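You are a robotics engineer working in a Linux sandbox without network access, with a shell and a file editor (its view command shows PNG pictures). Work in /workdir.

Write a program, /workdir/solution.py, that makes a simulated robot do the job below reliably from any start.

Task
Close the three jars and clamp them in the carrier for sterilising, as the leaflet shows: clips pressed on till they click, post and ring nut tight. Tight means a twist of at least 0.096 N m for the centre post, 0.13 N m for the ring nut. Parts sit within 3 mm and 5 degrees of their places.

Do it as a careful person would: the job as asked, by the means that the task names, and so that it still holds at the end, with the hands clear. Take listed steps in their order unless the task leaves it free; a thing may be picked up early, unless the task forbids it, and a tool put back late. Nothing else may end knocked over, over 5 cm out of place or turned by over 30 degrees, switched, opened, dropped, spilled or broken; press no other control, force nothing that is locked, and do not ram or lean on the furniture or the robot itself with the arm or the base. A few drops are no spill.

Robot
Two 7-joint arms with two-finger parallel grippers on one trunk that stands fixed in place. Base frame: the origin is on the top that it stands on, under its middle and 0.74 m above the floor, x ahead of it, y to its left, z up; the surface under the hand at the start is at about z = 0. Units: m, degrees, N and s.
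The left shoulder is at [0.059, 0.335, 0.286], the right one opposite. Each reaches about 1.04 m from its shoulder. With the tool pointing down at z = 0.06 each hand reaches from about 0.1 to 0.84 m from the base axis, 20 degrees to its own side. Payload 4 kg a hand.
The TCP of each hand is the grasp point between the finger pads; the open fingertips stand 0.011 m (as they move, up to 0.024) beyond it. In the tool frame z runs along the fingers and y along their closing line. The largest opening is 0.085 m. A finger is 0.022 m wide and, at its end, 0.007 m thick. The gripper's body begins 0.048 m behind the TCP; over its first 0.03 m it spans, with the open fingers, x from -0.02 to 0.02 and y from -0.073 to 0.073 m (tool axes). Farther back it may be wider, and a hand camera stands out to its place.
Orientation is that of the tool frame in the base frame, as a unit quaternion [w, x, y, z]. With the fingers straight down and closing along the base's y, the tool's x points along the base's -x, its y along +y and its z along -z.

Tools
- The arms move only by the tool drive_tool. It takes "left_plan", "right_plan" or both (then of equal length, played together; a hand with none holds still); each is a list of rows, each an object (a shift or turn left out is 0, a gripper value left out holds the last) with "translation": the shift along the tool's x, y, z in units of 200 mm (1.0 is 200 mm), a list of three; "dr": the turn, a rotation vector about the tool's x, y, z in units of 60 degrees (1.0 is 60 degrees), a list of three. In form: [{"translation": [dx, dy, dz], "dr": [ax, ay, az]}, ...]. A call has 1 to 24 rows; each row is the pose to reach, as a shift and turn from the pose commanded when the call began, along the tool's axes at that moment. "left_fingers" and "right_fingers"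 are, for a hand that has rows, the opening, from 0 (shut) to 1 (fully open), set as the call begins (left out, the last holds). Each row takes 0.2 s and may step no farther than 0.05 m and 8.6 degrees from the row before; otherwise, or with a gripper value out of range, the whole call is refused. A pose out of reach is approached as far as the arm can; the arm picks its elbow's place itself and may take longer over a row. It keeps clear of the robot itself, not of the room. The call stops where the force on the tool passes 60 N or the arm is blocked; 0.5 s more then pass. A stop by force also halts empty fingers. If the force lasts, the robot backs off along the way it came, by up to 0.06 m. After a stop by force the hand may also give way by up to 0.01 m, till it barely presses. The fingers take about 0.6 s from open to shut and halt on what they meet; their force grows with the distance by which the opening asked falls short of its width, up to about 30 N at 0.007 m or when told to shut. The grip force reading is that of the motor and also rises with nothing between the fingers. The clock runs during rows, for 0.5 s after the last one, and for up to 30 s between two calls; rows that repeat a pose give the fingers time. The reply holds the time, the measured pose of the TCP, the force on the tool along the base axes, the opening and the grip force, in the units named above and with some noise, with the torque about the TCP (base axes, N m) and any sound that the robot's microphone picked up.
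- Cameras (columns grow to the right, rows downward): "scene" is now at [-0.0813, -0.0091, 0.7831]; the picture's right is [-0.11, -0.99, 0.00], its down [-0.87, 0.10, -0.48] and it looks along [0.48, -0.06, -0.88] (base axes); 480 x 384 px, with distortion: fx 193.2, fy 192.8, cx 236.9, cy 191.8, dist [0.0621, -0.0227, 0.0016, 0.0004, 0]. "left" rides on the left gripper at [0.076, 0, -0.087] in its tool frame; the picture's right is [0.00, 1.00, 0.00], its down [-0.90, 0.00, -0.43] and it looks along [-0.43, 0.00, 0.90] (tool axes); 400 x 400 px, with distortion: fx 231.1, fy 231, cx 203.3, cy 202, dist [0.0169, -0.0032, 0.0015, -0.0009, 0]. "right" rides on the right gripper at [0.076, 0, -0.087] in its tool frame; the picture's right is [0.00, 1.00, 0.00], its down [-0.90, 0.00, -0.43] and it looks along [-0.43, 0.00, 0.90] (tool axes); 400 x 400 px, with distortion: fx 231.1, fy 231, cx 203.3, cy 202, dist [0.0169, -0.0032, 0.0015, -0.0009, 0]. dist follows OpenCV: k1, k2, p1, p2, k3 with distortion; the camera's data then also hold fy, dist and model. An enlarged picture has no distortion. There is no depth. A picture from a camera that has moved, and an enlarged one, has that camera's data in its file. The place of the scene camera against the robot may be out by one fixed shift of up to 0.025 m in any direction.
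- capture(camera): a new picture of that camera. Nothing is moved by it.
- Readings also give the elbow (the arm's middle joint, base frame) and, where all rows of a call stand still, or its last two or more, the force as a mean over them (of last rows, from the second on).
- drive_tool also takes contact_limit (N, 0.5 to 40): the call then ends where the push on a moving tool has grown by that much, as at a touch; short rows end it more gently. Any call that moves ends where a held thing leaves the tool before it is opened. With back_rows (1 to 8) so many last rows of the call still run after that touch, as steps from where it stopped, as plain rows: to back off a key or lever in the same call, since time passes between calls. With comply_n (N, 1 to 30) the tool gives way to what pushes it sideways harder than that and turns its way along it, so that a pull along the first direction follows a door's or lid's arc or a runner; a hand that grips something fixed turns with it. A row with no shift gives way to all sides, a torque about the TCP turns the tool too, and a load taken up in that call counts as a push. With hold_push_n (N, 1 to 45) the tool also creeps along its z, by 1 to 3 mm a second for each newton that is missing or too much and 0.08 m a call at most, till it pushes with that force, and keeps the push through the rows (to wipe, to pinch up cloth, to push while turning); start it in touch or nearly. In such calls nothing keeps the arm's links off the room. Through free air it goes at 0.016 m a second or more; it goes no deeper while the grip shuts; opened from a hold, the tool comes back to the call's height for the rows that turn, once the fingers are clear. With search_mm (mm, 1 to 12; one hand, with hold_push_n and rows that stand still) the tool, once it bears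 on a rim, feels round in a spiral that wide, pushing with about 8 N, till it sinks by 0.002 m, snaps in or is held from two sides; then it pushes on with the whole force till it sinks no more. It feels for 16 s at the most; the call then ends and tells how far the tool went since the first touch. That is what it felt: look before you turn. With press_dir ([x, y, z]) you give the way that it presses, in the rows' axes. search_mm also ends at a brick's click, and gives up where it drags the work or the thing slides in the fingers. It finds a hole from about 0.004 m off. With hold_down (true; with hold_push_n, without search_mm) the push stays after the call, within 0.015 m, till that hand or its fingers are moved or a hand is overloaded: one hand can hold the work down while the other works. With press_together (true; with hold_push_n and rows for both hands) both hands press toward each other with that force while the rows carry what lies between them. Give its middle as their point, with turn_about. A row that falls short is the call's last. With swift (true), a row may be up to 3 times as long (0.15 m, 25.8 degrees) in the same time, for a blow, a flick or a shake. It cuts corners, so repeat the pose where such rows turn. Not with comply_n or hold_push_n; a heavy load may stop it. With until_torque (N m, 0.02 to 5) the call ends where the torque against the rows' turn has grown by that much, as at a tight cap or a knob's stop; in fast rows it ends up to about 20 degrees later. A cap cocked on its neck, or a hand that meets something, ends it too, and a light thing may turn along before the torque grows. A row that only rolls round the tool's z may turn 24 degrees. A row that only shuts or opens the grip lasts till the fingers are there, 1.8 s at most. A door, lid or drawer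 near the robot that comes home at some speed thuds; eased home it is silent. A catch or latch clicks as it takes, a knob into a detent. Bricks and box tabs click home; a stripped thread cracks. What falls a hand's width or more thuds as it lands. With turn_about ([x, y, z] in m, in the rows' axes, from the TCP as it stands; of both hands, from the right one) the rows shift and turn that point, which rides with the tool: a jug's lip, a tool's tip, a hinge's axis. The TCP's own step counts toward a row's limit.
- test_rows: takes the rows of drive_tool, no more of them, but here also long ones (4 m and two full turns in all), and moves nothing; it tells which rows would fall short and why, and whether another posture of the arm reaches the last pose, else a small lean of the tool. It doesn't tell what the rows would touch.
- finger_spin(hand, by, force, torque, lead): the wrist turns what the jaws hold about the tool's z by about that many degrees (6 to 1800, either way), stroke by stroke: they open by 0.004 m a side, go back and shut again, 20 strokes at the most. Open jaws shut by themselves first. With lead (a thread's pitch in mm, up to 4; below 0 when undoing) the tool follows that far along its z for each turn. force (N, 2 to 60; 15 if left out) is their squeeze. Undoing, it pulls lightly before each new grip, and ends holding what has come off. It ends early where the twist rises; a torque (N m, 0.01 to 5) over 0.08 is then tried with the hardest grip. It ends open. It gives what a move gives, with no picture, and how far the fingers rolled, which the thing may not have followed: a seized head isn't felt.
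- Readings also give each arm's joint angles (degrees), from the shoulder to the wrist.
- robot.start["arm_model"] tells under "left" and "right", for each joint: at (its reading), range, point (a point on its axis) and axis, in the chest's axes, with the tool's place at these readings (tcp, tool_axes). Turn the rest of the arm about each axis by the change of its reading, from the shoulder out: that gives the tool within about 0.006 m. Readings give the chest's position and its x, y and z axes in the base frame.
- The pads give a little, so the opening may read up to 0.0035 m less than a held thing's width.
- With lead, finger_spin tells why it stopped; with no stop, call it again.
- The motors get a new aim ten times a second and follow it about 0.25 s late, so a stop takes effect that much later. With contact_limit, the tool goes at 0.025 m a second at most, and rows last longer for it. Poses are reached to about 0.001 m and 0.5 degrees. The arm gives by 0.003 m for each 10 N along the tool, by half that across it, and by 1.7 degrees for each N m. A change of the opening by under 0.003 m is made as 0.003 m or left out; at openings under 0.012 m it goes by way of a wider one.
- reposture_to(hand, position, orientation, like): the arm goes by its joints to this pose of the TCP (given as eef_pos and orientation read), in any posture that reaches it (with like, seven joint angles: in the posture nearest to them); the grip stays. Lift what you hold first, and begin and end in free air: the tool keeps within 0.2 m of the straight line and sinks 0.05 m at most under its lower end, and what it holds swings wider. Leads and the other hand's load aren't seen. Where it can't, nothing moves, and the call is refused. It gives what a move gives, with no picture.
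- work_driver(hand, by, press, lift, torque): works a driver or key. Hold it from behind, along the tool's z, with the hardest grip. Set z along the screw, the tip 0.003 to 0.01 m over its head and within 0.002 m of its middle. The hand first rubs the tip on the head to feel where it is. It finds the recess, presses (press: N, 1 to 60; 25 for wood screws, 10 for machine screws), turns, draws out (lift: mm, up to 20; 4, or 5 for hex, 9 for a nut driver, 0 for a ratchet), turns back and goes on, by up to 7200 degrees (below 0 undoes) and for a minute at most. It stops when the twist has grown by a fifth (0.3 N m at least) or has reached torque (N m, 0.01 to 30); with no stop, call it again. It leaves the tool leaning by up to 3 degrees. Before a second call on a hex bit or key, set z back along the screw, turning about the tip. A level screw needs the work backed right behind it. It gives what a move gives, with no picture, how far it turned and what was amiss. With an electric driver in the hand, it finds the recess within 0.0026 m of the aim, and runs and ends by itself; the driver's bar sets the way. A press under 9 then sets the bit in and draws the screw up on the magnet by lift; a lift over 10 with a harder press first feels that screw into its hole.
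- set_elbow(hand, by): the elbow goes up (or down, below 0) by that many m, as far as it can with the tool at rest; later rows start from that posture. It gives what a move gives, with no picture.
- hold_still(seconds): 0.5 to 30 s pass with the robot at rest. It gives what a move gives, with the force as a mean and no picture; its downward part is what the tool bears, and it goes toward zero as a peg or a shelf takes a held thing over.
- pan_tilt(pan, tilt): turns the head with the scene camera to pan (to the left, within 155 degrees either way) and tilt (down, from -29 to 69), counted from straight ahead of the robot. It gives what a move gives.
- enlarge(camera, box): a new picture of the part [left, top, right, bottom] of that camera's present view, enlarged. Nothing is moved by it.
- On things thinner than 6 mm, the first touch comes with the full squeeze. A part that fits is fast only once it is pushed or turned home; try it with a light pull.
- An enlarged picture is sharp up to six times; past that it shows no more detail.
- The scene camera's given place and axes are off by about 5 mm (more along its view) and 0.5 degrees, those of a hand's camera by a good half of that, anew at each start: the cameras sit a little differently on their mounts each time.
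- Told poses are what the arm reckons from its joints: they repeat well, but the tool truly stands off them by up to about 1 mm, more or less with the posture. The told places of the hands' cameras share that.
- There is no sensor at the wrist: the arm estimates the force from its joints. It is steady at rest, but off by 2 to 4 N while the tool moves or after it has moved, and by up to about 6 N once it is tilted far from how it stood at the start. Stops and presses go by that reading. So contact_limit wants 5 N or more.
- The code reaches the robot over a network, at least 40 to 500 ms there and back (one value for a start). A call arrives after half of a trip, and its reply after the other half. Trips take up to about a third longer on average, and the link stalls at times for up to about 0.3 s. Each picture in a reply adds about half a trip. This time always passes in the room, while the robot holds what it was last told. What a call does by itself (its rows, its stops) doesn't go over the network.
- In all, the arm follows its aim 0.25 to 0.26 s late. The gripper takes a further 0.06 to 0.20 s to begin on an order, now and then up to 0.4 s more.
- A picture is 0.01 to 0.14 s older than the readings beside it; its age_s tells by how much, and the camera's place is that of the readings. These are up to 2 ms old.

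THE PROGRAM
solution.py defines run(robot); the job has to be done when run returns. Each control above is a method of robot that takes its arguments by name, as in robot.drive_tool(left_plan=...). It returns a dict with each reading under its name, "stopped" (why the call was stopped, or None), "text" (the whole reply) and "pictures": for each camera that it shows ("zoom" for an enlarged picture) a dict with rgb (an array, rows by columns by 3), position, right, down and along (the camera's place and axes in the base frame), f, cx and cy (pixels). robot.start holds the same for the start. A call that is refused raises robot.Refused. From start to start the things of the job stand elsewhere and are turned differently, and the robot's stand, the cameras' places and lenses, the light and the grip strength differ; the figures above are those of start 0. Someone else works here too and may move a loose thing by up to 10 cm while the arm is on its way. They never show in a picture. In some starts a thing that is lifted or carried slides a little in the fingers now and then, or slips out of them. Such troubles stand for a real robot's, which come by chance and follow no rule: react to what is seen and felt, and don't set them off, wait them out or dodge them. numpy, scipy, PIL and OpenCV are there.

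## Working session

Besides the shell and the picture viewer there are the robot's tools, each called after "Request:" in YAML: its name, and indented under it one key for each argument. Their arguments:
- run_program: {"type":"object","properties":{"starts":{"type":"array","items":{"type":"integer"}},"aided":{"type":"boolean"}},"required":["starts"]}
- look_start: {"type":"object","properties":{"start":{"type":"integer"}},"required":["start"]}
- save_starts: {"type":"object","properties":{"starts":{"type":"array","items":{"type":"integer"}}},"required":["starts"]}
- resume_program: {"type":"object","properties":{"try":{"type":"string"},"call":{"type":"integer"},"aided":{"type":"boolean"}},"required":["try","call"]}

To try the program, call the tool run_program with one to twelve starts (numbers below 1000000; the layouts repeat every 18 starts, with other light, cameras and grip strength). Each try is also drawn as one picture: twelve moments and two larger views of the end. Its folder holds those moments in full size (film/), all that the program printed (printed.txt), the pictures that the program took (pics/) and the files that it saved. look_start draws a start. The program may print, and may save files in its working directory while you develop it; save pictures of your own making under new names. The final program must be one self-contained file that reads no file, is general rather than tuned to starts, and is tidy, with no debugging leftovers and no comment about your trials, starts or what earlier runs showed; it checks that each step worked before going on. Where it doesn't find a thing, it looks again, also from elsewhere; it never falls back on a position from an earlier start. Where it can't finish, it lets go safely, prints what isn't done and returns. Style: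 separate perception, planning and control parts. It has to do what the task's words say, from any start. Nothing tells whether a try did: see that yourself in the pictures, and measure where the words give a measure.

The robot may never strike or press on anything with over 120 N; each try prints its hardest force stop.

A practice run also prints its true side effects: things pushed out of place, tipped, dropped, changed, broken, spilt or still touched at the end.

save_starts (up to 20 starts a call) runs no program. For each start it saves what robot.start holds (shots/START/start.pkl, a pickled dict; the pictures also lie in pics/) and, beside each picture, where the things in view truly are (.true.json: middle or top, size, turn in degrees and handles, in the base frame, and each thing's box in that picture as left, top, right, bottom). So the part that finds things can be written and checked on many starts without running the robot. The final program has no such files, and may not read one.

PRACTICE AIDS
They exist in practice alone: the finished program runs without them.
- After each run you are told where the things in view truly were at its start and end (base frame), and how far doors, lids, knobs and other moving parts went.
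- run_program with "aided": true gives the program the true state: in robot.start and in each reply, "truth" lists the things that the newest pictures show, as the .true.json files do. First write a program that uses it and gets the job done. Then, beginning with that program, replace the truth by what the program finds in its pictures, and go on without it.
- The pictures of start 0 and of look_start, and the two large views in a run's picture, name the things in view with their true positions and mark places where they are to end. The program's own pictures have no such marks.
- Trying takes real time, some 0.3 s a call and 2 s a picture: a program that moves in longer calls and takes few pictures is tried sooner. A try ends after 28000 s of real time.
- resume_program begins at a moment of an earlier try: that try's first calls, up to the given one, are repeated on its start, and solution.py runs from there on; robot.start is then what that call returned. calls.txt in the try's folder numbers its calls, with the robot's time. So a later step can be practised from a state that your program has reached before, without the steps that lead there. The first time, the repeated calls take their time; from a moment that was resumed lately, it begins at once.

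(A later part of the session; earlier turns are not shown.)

View /workdir/v/a.png

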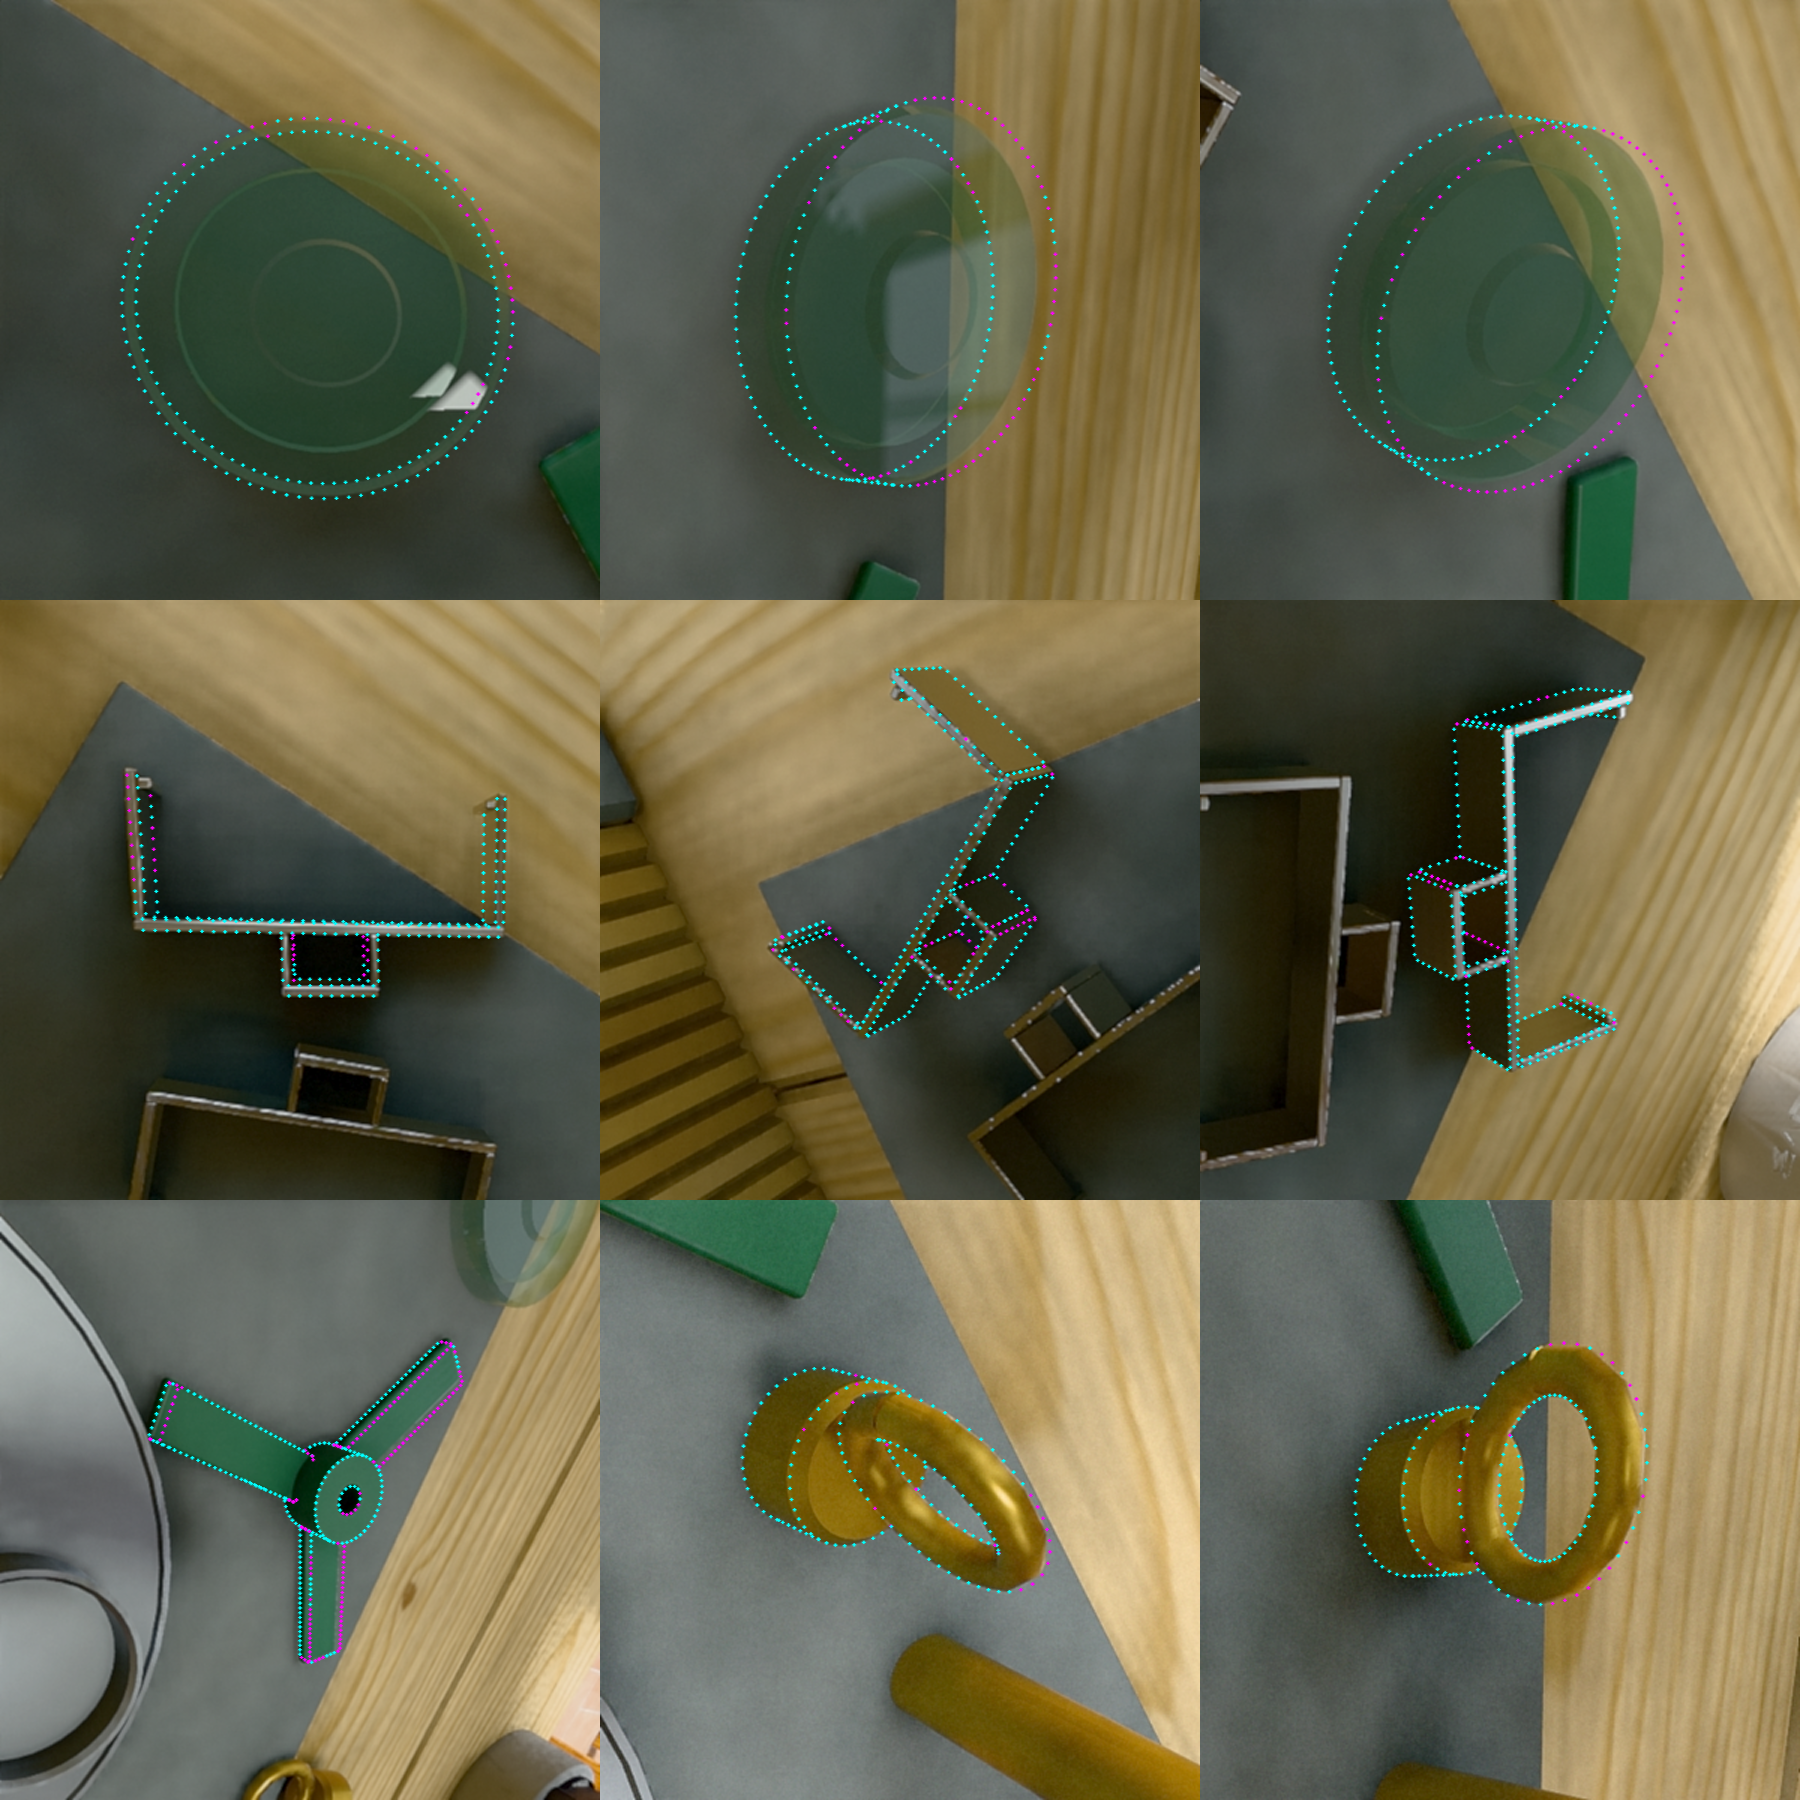

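```bash
cd /workdir && ls && wc -l src/* && cat src/00_head.py src/10_geometry.py src/20_parts.py
```

```text
build.sh
dev
pics
runs
shots
solution.py
src
start0
tools
v
   24 src/00_head.py
  218 src/10_geometry.py
   65 src/20_parts.py
   97 src/30_picture.py
  121 src/32_fit.py
  103 src/40_kin.py
  266 src/42_space.py
   51 src/44_views.py
  143 src/50_arm.py
 1088 total
"""Closes three jars and clamps them in the sterilising carrier.

The steps follow the leaflet: centre post, jars, seals, lids, clips, holder, ring nut.
Lengths are in metres and angles in degrees; a pose is a 4 x 4 matrix in the base frame.
"""
import copy
import functools
import itertools

import cv2
import numpy as np
from scipy import ndimage
from scipy.optimize import least_squares
from scipy.spatial import ConvexHull
from scipy.spatial.transform import Rotation

MM = 0.001
X, Y, Z = np.eye(3)


class Setback(Exception):
    """A step did not work out, but may be tried again."""


# ======================================================================================
# Geometry
# ======================================================================================

def norm(v):
    return np.linalg.norm(v, axis=-1)


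def unit(v):
    v = np.asarray(v, float)
    return v / np.maximum(norm(v), 1e-12)[..., None]


def wrap(angle, period=360.0):
    return (angle + period / 2) % period - period / 2


def heading(angle):
    return np.array([np.cos(np.radians(angle)), np.sin(np.radians(angle)), 0.0])


def bearing(v):
    return np.degrees(np.arctan2(v[1], v[0]))


def angle_between(a, b):
    return np.degrees(np.arccos(np.clip(np.sum(unit(a) * unit(b), axis=-1), -1, 1)))


def shift(x, y=None, z=None):
    pose = np.eye(4)
    pose[:3, 3] = x if y is None else (x, y, z)
    return pose


def turn(axis, angle):
    pose = np.eye(4)
    pose[:3, :3] = Rotation.from_rotvec(unit(axis) * np.radians(angle)).as_matrix()
    return pose


def frame(origin, y_axis, z_axis):
    """The pose with this z axis and a y axis as near to the given one as can be."""
    z_axis = unit(z_axis)
    x_axis = unit(np.cross(y_axis, z_axis))
    pose = shift(origin)
    pose[:3, :3] = np.c_[x_axis, np.cross(z_axis, x_axis), z_axis]
    return pose


def inverse(pose):
    return np.linalg.inv(pose)


def carry(pose, points):
    """Points (n, 3) moved by a pose, or by each of a stack of poses."""
    points = np.asarray(points, float)
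    moved = points @ np.swapaxes(pose[..., :3, :3], -1, -2)
    return moved + (pose[..., None, :3, 3] if points.ndim > 1 else pose[..., :3, 3])


def twist(vector):
    """The small move given by a shift and a rotation vector (radians)."""
    pose = shift(vector[:3])
    pose[:3, :3] = Rotation.from_rotvec(vector[3:]).as_matrix()
    return pose


def turn_vector(a, b):
    """The rotation vector, in the axes of a, that turns pose a into pose b."""
    return Rotation.from_matrix(a[:3, :3].T @ b[:3, :3]).as_rotvec(degrees=True)


def gap(a, b):
    """The distance and the angle between two poses."""
    return norm(a[:3, 3] - b[:3, 3]), norm(turn_vector(a, b))


def turned_about(pose, point, axis, angle):
    return shift(point) @ turn(axis, angle) @ shift(-np.asarray(point)) @ pose


def line(a, b, step=0.04, angle=7.5, extra_turns=0):
    """Evenly spaced poses from just after a to b; whole turns about the vertical may be added."""
    swing = Rotation.from_matrix(b[:3, :3] @ a[:3, :3].T)
    spin = 2 * np.degrees(np.arctan2(*swing.as_quat(canonical=True)[2:]))
    lean = (Rotation.from_euler("z", -spin, degrees=True) * swing).as_rotvec(degrees=True)
    spin += 360 * extra_turns
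    count = max(norm(b[:3, 3] - a[:3, 3]) / step, np.hypot(spin, norm(lean)) / angle, 1)
    share = np.linspace(0, 1, int(np.ceil(count - 1e-6)) + 1)[1:, None]
    turns = (Rotation.from_rotvec(share * spin * Z, degrees=True)
             * Rotation.from_rotvec(share * lean, degrees=True))
    poses = np.tile(np.eye(4), (len(share), 1, 1))
    poses[:, :3, :3] = turns.as_matrix() @ a[:3, :3]
    poses[:, :3, 3] = a[:3, 3] + share * (b[:3, 3] - a[:3, 3])
    return poses


def polyline(poses, **spacing):
    return np.concatenate([line(a, b, **spacing) for a, b in zip(poses, poses[1:])])


def ticks(low, high, spacing):
    """The middles of equal stretches, none longer than spacing."""
    count = max(1, int(np.ceil((high - low) / spacing)))
    return low + (np.arange(count) + 0.5) * (high - low) / count


def spokes(radius, spacing):
    angles = ticks(0, 2 * np.pi, min(spacing / radius, 0.5))
    return np.c_[np.cos(angles), np.sin(angles), 0 * angles]


def edge_rows(pose, points, tangents, bulge=0.0):
    """Rows of point, tangent and bulge; the outline of a round body lies a bulge beside its centre line."""
    tangents = np.broadcast_to(tangents, points.shape) @ pose[:3, :3].T
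    return np.c_[carry(pose, points), tangents, np.full(len(points), bulge)]


class Box:
    """A box given by its extents along the axes of a pose."""

    def __init__(self, xs, ys, zs, pose=np.eye(4), scale=1.0):
        low, high = np.sort(np.array([xs, ys, zs], float) * scale).T
        self.half = (high - low) / 2
        self.pose = pose @ shift((high + low) / 2)

    def distance(self, points):
        beyond = np.abs((points - self.pose[:3, 3]) @ self.pose[:3, :3]) - self.half
        return norm(np.maximum(beyond, 0)) + np.minimum(beyond.max(-1), 0)

    def corners(self):
        return carry(self.pose, np.array(list(itertools.product((-1, 1), repeat=3))) * self.half)

    def surface(self, spacing):
        steps = [np.linspace(-h, h, int(np.ceil(2 * h / spacing)) + 1) for h in self.half]
        grid = np.stack(np.meshgrid(*steps), -1).reshape(-1, 3)
        return carry(self.pose, grid[(np.abs(grid) > self.half - 1e-9).any(1)])

    def edges(self, spacing):
        rows = []
        for axis, signs in itertools.product(range(3), itertools.product((-1, 1), repeat=2)):
            if self.half[axis] > 1.5 * MM:
                along = ticks(-self.half[axis], self.half[axis], spacing)[:, None] * np.eye(3)[axis]
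                rows.append(edge_rows(self.pose, along + np.insert(signs, axis, 0) * self.half, np.eye(3)[axis]))
        return np.concatenate(rows)


class Cylinder:
    """A cylinder or tube round the z axis of a pose; its sizes are given in millimetres."""

    def __init__(self, radius, heights, bore=0.0, pose=np.eye(4)):
        self.radius, self.bore, self.pose = radius * MM, bore * MM, pose
        self.low, self.high = np.array(heights) * MM
        self.walls = [self.radius, self.bore] if bore else [self.radius]

    def distance(self, points):
        local = (points - self.pose[:3, 3]) @ self.pose[:3, :3]
        r, z = norm(local[..., :2]), local[..., 2]
        across = np.maximum(r - self.radius, self.bore - r) if self.bore else r - self.radius
        along = np.maximum(z - self.high, self.low - z)
        return np.hypot(np.maximum(across, 0), np.maximum(along, 0)) + np.minimum(np.maximum(across, along), 0)

    def surface(self, spacing):
        heights = np.linspace(self.low, self.high, int(np.ceil((self.high - self.low) / spacing)) + 1)
        circles = [(self.radius, z) for z in heights]
        circles += itertools.product(np.arange(self.bore or spacing / 2, self.radius, spacing), (self.low, self.high))
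        return carry(self.pose, np.concatenate([r * spokes(r, spacing) + z * Z for r, z in circles]))

    def edges(self, spacing):
        rows = [edge_rows(self.pose, r * spokes(r, spacing) + z * Z, np.cross(Z, spokes(r, spacing)))
                for r, z in itertools.product(self.walls, (self.low, self.high))]
        axis = ticks(self.low, self.high, spacing)[:, None] * Z
        return np.concatenate(rows + [edge_rows(self.pose, axis, Z, side * self.radius) for side in (1, -1)])


class Circle:
    """An edge alone, round the z axis of a pose; its sizes are given in millimetres."""

    def __init__(self, radius, height, pose=np.eye(4)):
        self.radius, self.height, self.pose = radius * MM, height * MM, pose

    def edges(self, spacing):
        out = spokes(self.radius, spacing)
        return edge_rows(self.pose, self.radius * out + self.height * Z, np.cross(Z, out))


class Torus:
    """A ring of round section about the z axis of a pose; its sizes are given in millimetres."""

    def __init__(self, radius, thickness, pose):
        self.radius, self.tube, self.pose = radius * MM, thickness / 2 * MM, pose

    def distance(self, points):
        local = (points - self.pose[:3, 3]) @ self.pose[:3, :3]
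        return np.hypot(norm(local[..., :2]) - self.radius, local[..., 2]) - self.tube

    def surface(self, spacing):
        out = spokes(self.radius, spacing)
        return carry(self.pose, np.concatenate([self.radius * out + self.tube * n for n in (out, -out, Z, -Z)]))

    def edges(self, spacing):
        out = spokes(self.radius, spacing)
        return np.concatenate([edge_rows(self.pose, self.radius * out, np.cross(Z, out), side * self.tube)
                               for side in (1, -1)])


def moved(solid, pose):
    twin = copy.copy(solid)
    twin.pose = pose @ solid.pose
    return twin


def nearest(solids, points):
    """The signed distance from each point to the nearest of some solids."""
    return np.min([solid.distance(points) for solid in solids], axis=0)


# ======================================================================================
# The parts
# ======================================================================================

def block(xs, ys, zs, pose=np.eye(4)):
    return Box(xs, ys, zs, pose, scale=MM)


class Kind:
    """A kind of part, in a frame that has z up and its origin under the middle when it stands.

    solids give its shape; where it is of glass, shown are the edges that can be seen and opaque
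    what hides things. A turn about z by period leaves it as it was (0: any turn does).
    """

    def __init__(self, name, solids, period, shown=None, opaque=None, spacing=2 * MM):
        self.name, self.solids, self.period = name, solids, period
        self.opaque = solids if opaque is None else opaque
        self.edges = np.concatenate([solid.edges(spacing) for solid in shown or solids])
        self.surface = np.concatenate([solid.surface(1.5 * spacing) for solid in solids])
        self.hull = self.surface[ConvexHull(self.surface).vertices]
        self.extents = np.c_[self.hull.min(0), self.hull.max(0)]
        self.middle = self.extents.mean(1)
        self.radius = norm(self.hull - self.middle).max()
        self.outline = self.surface[::len(self.surface) // 150 + 1]


BOARD_TOP = 0.01
BOARD_EXTENTS = ((-0.15, 0.15), (-0.35, 0.35), (0, BOARD_TOP))
RING_PLACES = [turn(Z, angle) @ shift(57 * MM, 0, 0) for angle in (0, 120, 240)]

CARRIER = Kind("carrier", [Cylinder(98, (0, 6.5)), Cylinder(95, (6.5, 8.7)), Cylinder(11, (8.7, 14.3)), Cylinder(4, (14.3, 29))]
               + [Cylinder(31.2, (8.7, 18.7), 29, place) for place in RING_PLACES], 120, spacing=4 * MM)
POST = Kind("post", [Cylinder(9, (0, 97)), Cylinder(4, (97, 123)), Cylinder(2.9, (123, 124.3))], 0)
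JAR = Kind("jar", [Cylinder(27.5, (0, 66.5)), Cylinder(31, (66.5, 70.5)), Cylinder(22.5, (70.5, 80))], 0,
           shown=[Cylinder(24.9, (3, 59.5)), Cylinder(27.5, (1, 65)), Circle(31, 66.5), Circle(31, 70.5),
                  Circle(22.7, 70.5), Circle(21.4, 79.8), Circle(20, 78)],
           opaque=[Cylinder(24.9, (3, 59.5))])
SEAL = Kind("seal", [Cylinder(30.5, (0, 2.5), 23.1), block((30, 37.7), (-5, 5), (0, 2.5))], 360)
LID = Kind("lid", [Cylinder(30.5, (0, 15))], 0, opaque=[])
CLIP = Kind("clip", [block((-34, 34), (-7, 7), (26, 28)), block((-9, 9), (-7, 7), (38, 40))]
            + [block((side * a, side * b), (-7, 7), zs) for side in (1, -1)
               for a, b, zs in ((32.4, 34, (0, 26)), (30.4, 32.4, (1, 3)), (7, 9, (28, 38)))], 180)
HOLDER = Kind("holder", [Cylinder(14, (0, 16), 4.5)]
              + [block((12, 64), (-7.5, 7.5), (0, 6), turn(Z, angle)) for angle in (0, 120, 240)], 120)
NUT = Kind("nut", [Cylinder(14, (0, 15)), Torus(16, 7, shift(0, 0, 35 * MM) @ turn(X, 90))], 180)


class Part:
    """One thing on the table, with its pose as last seen."""

    def __init__(self, kind, pose):
        self.kind, self.pose = kind, pose
        self.held = False

    def middle(self):
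        return carry(self.pose, self.kind.middle)

    def placed(self, solids):
        return [moved(solid, self.pose) for solid in solids]

    def bounds(self):
        return Box(*self.kind.extents, self.pose)
```

```bash
cd /workdir && cat src/30_picture.py src/32_fit.py
```

```text
# ======================================================================================
# Perception: pictures
# ======================================================================================

def told_pose(data):
    """The camera's frame (right, down, along) as a picture's data give it."""
    return frame(data["position"], data["down"], data["along"])


class Camera:
    """A camera; error is the move from where it is told to be to where it truly is."""

    def __init__(self, name, data, tool=None):
        self.name, self.error = name, np.eye(4)
        self.f, self.centre = data["f"], np.array([data["cx"], data["cy"]])
        self.size = np.array(data["rgb"].shape[1::-1])
        self.mount = told_pose(data) if tool is None else inverse(tool) @ told_pose(data)

    def window(self, tool, target, radius):
        """The box to enlarge so that it shows a ball, as nearly as the field of view allows."""
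        seen = carry(inverse(tool @ self.mount @ self.error), target)
        depth = max(seen[2], radius)
        share = np.clip(2 * self.f * radius * max(norm(seen), depth) / depth ** 2 / self.size.min(), 1 / 6, 1)
        size = np.ceil(share * self.size)
        corner = np.clip(np.round(self.centre + self.f * seen[:2] / depth - size / 2), 0, self.size - size)
        return [int(v) for v in (*corner, *(corner + size))]


class Picture:
    """An enlarged, and so undistorted, picture. hand holds the solids of the gripper that it shows."""

    def __init__(self, data, camera, hand=()):
        self.camera, self.hand = camera, hand
        self.rgb = np.asarray(data["rgb"], np.float32)
        self.told = told_pose(data)
        self.f, self.centre = data["f"], np.array([data["cx"], data["cy"]])
        self.size = np.array(self.rgb.shape[1::-1])

    @property
    def pose(self):
        return self.told @ self.camera.error

    @property
    def tool(self):
        return self.told @ inverse(self.camera.mount)

    def tones(self):
        """Brightness, red over green and yellow over blue, all as logarithms."""
        return np.log(self.rgb + 12) @ np.float32([[1 / 3, 1, 0.5], [1 / 3, -1, 0.5], [1 / 3, 0, -1]])

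    def slopes(self):
        """The structure tensor (xx, xy, yy) of the tones, in units of the picture's grain."""
        smooth = cv2.GaussianBlur(self.tones, (0, 0), 0.9)
        across, down = (cv2.Sobel(smooth, -1, *order, scale=1 / 8) for order in ((1, 0), (0, 1)))
        grain = np.maximum(np.percentile(np.hypot(across, down), 35, axis=(0, 1)), 0.002).astype(np.float32)
        across, down = across / grain, down / grain
        return np.dstack([(a * b).sum(-1) for a, b in ((across, across), (across, down), (down, down))])

    def contrast(self, pixels, normals):
        """The strength of edges at pixels (n, m, 2) that run square to normals (n, 2)."""
        xx, xy, yy = np.moveaxis(cv2.remap(self.slopes, pixels.astype(np.float32), None, cv2.INTER_CUBIC), -1, 0)
        nx, ny = normals.T[..., None]
        across = nx * nx * xx + 2 * nx * ny * xy + ny * ny * yy
        return np.sqrt(np.maximum(across - 1.5 * (xx + yy - across), 0))

    def project(self, points, pose=None):
        pose = self.pose if pose is None else pose
        seen = (points - pose[:3, 3]) @ pose[:3, :3]
        return self.centre + self.f * seen[..., :2] / np.maximum(seen[..., 2:], 1e-3)

    def inside(self, pixels, border=2):
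        return ((pixels > border) & (pixels < self.size - 1 - border)).all(-1)

    def on_level(self, pixels, height):
        """Where the rays through pixels meet a level plane."""
        rays = np.c_[(np.reshape(pixels, (-1, 2)) - self.centre) / self.f, np.ones(np.size(pixels) // 2)] @ self.pose[:3, :3].T
        return self.pose[:3, 3] + rays * ((height - self.pose[2, 3]) / np.minimum(rays[:, 2:], -1e-3))


def hidden(points, eye, solids, reach=0.12):
    """Whether any of the solids lies on the first stretch of the way from each point to the eye."""
    if not len(solids):
        return np.zeros(len(points), bool)
    way, gone = unit(eye - points), np.full(len(points), 0.6 * MM)
    length, blocked = np.minimum(norm(eye - points) - 0.03, reach), np.zeros(len(points), bool)
    for _ in range(40):
        live = np.flatnonzero(~blocked & (gone < length))
        if not len(live):
            break
        free = nearest(solids, points[live] + gone[live, None] * way[live])
        blocked[live] = free < -0.1 * MM
        gone[live] += np.maximum(free, 0) + 0.7 * MM
    return blocked


# ======================================================================================
# Perception: fitting a part's edges to pictures
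# ======================================================================================

CLEAR_EDGE = 5.0
ARM_ERROR = 0.6 * MM


def outline(edges, pose, eye):
    """The points and tangents of a part's edges as an eye sees them."""
    points, tangents = carry(pose, edges[:, :3]), edges[:, 3:6] @ pose[:3, :3].T
    bulge, aside = edges[:, 6:], np.cross(tangents, points - eye)
    sine = np.clip(bulge / np.maximum(norm(aside), MM)[:, None], -0.5, 0.5)
    return points + bulge * (np.sqrt(1 - sine ** 2) * unit(aside) + sine * np.cross(tangents, unit(aside))), tangents


def visible_edges(kind, pose, picture, blockers=()):
    eye = picture.pose[:3, 3]
    points, tangents = outline(kind.edges, pose, eye)
    keep = picture.inside(picture.project(points)) & (norm(np.cross(tangents, unit(points - eye))) > 0.25)
    for solids, place, reach in ((kind.opaque, pose, 2 * kind.radius), (picture.hand, picture.tool, 0.25),
                                 (blockers, np.eye(4), 0.2)):
        local = inverse(place)
        keep[keep] = ~hidden(carry(local, points[keep]), carry(local, eye), solids, reach)
    return kind.edges[keep]


class Trace:
    """A part's visible edges in one picture, matched to the edges that the picture shows."""

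    def __init__(self, kind, pose, picture, blockers=()):
        self.picture, self.edges = picture, visible_edges(kind, pose, picture, blockers)
        self.offset = np.zeros(2)

    def project(self, pose):
        """Sets the edges' places and normals in the picture, and its pixels per metre there."""
        self.camera = self.picture.pose @ shift(*self.offset, 0)
        self.points, tangents = outline(self.edges, pose, self.camera[:3, 3])
        self.pixels = self.picture.project(self.points, self.camera)
        along = unit(self.picture.project(self.points + MM * tangents, self.camera) - self.pixels)
        self.normals = np.c_[-along[:, 1], along[:, 0]]
        self.seen = (self.points - self.camera[:3, 3]) @ self.camera[:3, :3]
        self.scale = self.picture.f / np.maximum(self.seen[:, 2], 0.02)

    def match(self, pose, reach):
        """For each edge point the distance to the likeliest edge in the picture, and its weight."""
        self.project(pose)
        spread = max(reach * np.median(self.scale), 0.9)
        steps = np.arange(-int(2 * spread) - 2, int(2 * spread) + 3)
        strength = self.picture.contrast(self.pixels[:, None] + steps[:, None] * self.normals[:, None], self.normals)
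        before, here, after = strength[:, :-2], strength[:, 1:-1], strength[:, 2:]
        places = steps[1:-1] + np.clip((after - before) / np.maximum(4 * here - 2 * before - 2 * after, 1e-6), -0.5, 0.5)
        weights = ((here > before) & (here >= after)) * here ** 2 / (here ** 2 + CLEAR_EDGE ** 2)
        weights = weights * np.exp(-0.5 * (places / spread) ** 2)
        best = np.arange(len(weights)), (weights * here ** 0.25).argmax(1)
        return places[best] / self.scale, weights[best]

    def levers(self, centre):
        """How the edges move along their normals as the part moves, and as the camera does."""
        ray = self.seen[:, :2] / self.seen[:, 2:]
        push = np.c_[self.normals, -(self.normals * ray).sum(1)]
        world = push @ self.camera[:3, :3].T
        return np.c_[world, np.cross(self.points - centre, world)], -np.c_[push, np.cross(self.seen, push)]


def leeway(shifts, turns, axes=np.eye(4)):
    """The weights that tie a fit to its first guess, from the expected errors (mm, degrees) along some axes."""
    spread = np.r_[np.broadcast_to(shifts, 3) * MM, np.radians(np.broadcast_to(turns, 3))]
    return np.kron(np.eye(2), axes[:3, :3].T) / spread[:, None]


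FREE = leeway(10, 15)
STANDING = leeway((10, 10, 0.3), (0.2, 0.2, 15))


class Fit:
    """The pose of a part that agrees best with some pictures. score is the share of its edges that show."""

    REACHES = (3 * MM, 1.5 * MM, 0.8 * MM, 0.4 * MM)

    def __init__(self, kind, guess, pictures, ties=FREE, reaches=REACHES, blockers=(), calibrate=False):
        self.kind, self.guess, self.pose, self.ties = kind, guess, guess, ties
        self.calibrate, self.traces = calibrate, []
        offsets = {}
        for reach in reaches:
            self.traces = [Trace(kind, self.pose, picture, blockers) for picture in pictures]
            self.traces = [trace for trace in self.traces if len(trace.edges) > 5]
            for trace in self.traces:
                trace.offset = offsets.setdefault(trace.picture, trace.offset)
            for _ in range(3):
                self.improve(reach)
        weights = np.concatenate([trace.match(self.pose, 0.4 * MM)[1] for trace in self.traces] + [np.zeros(1)])
        self.score, self.support = weights.mean(), len(weights)

    def improve(self, reach):
        """One least-squares step for the pose, a small offset of each picture and perhaps the camera's error."""
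        centre, count = carry(self.pose, self.kind.middle), 12 + 2 * len(self.traces)
        gone = np.r_[centre - carry(self.guess, self.kind.middle),
                     Rotation.from_matrix(self.pose[:3, :3] @ self.guess[:3, :3].T).as_rotvec()]
        rows, wanted = [np.c_[self.ties, np.zeros((6, count - 6))]], [-self.ties @ gone]
        mounting = leeway(2, 0.3) if self.calibrate else leeway(1e-4, 1e-4)
        error = self.traces[0].picture.camera.error if self.calibrate and self.traces else np.eye(4)
        rows.append(np.c_[np.zeros((6, 6)), mounting, np.zeros((6, count - 12))])
        wanted.append(-mounting @ np.r_[error[:3, 3], np.radians(turn_vector(np.eye(4), error))])
        for index, trace in enumerate(self.traces):
            misses, weights = trace.match(self.pose, reach)
            weights = np.sqrt(weights * min(1, 30 / len(weights))) / (0.8 * reach)
            part, camera = trace.levers(centre)
            own = np.eye(count)[12 + 2 * index:14 + 2 * index]
            rows += [(np.c_[part, camera, np.zeros((len(part), count - 12))] + camera[:, :2] @ own) * weights[:, None],
                     own / ARM_ERROR]
            wanted += [misses * weights, -trace.offset / ARM_ERROR]
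        rows, wanted = np.concatenate(rows), np.concatenate(wanted)
        step = np.linalg.solve(rows.T @ rows, rows.T @ wanted)
        self.pose = shift(centre) @ twist(step[:6]) @ shift(-centre) @ self.pose
        for trace, change in zip(self.traces, step[12:].reshape(-1, 2)):
            trace.offset += change
        if self.calibrate and self.traces:
            self.traces[0].picture.camera.error = error @ twist(step[6:12])
```

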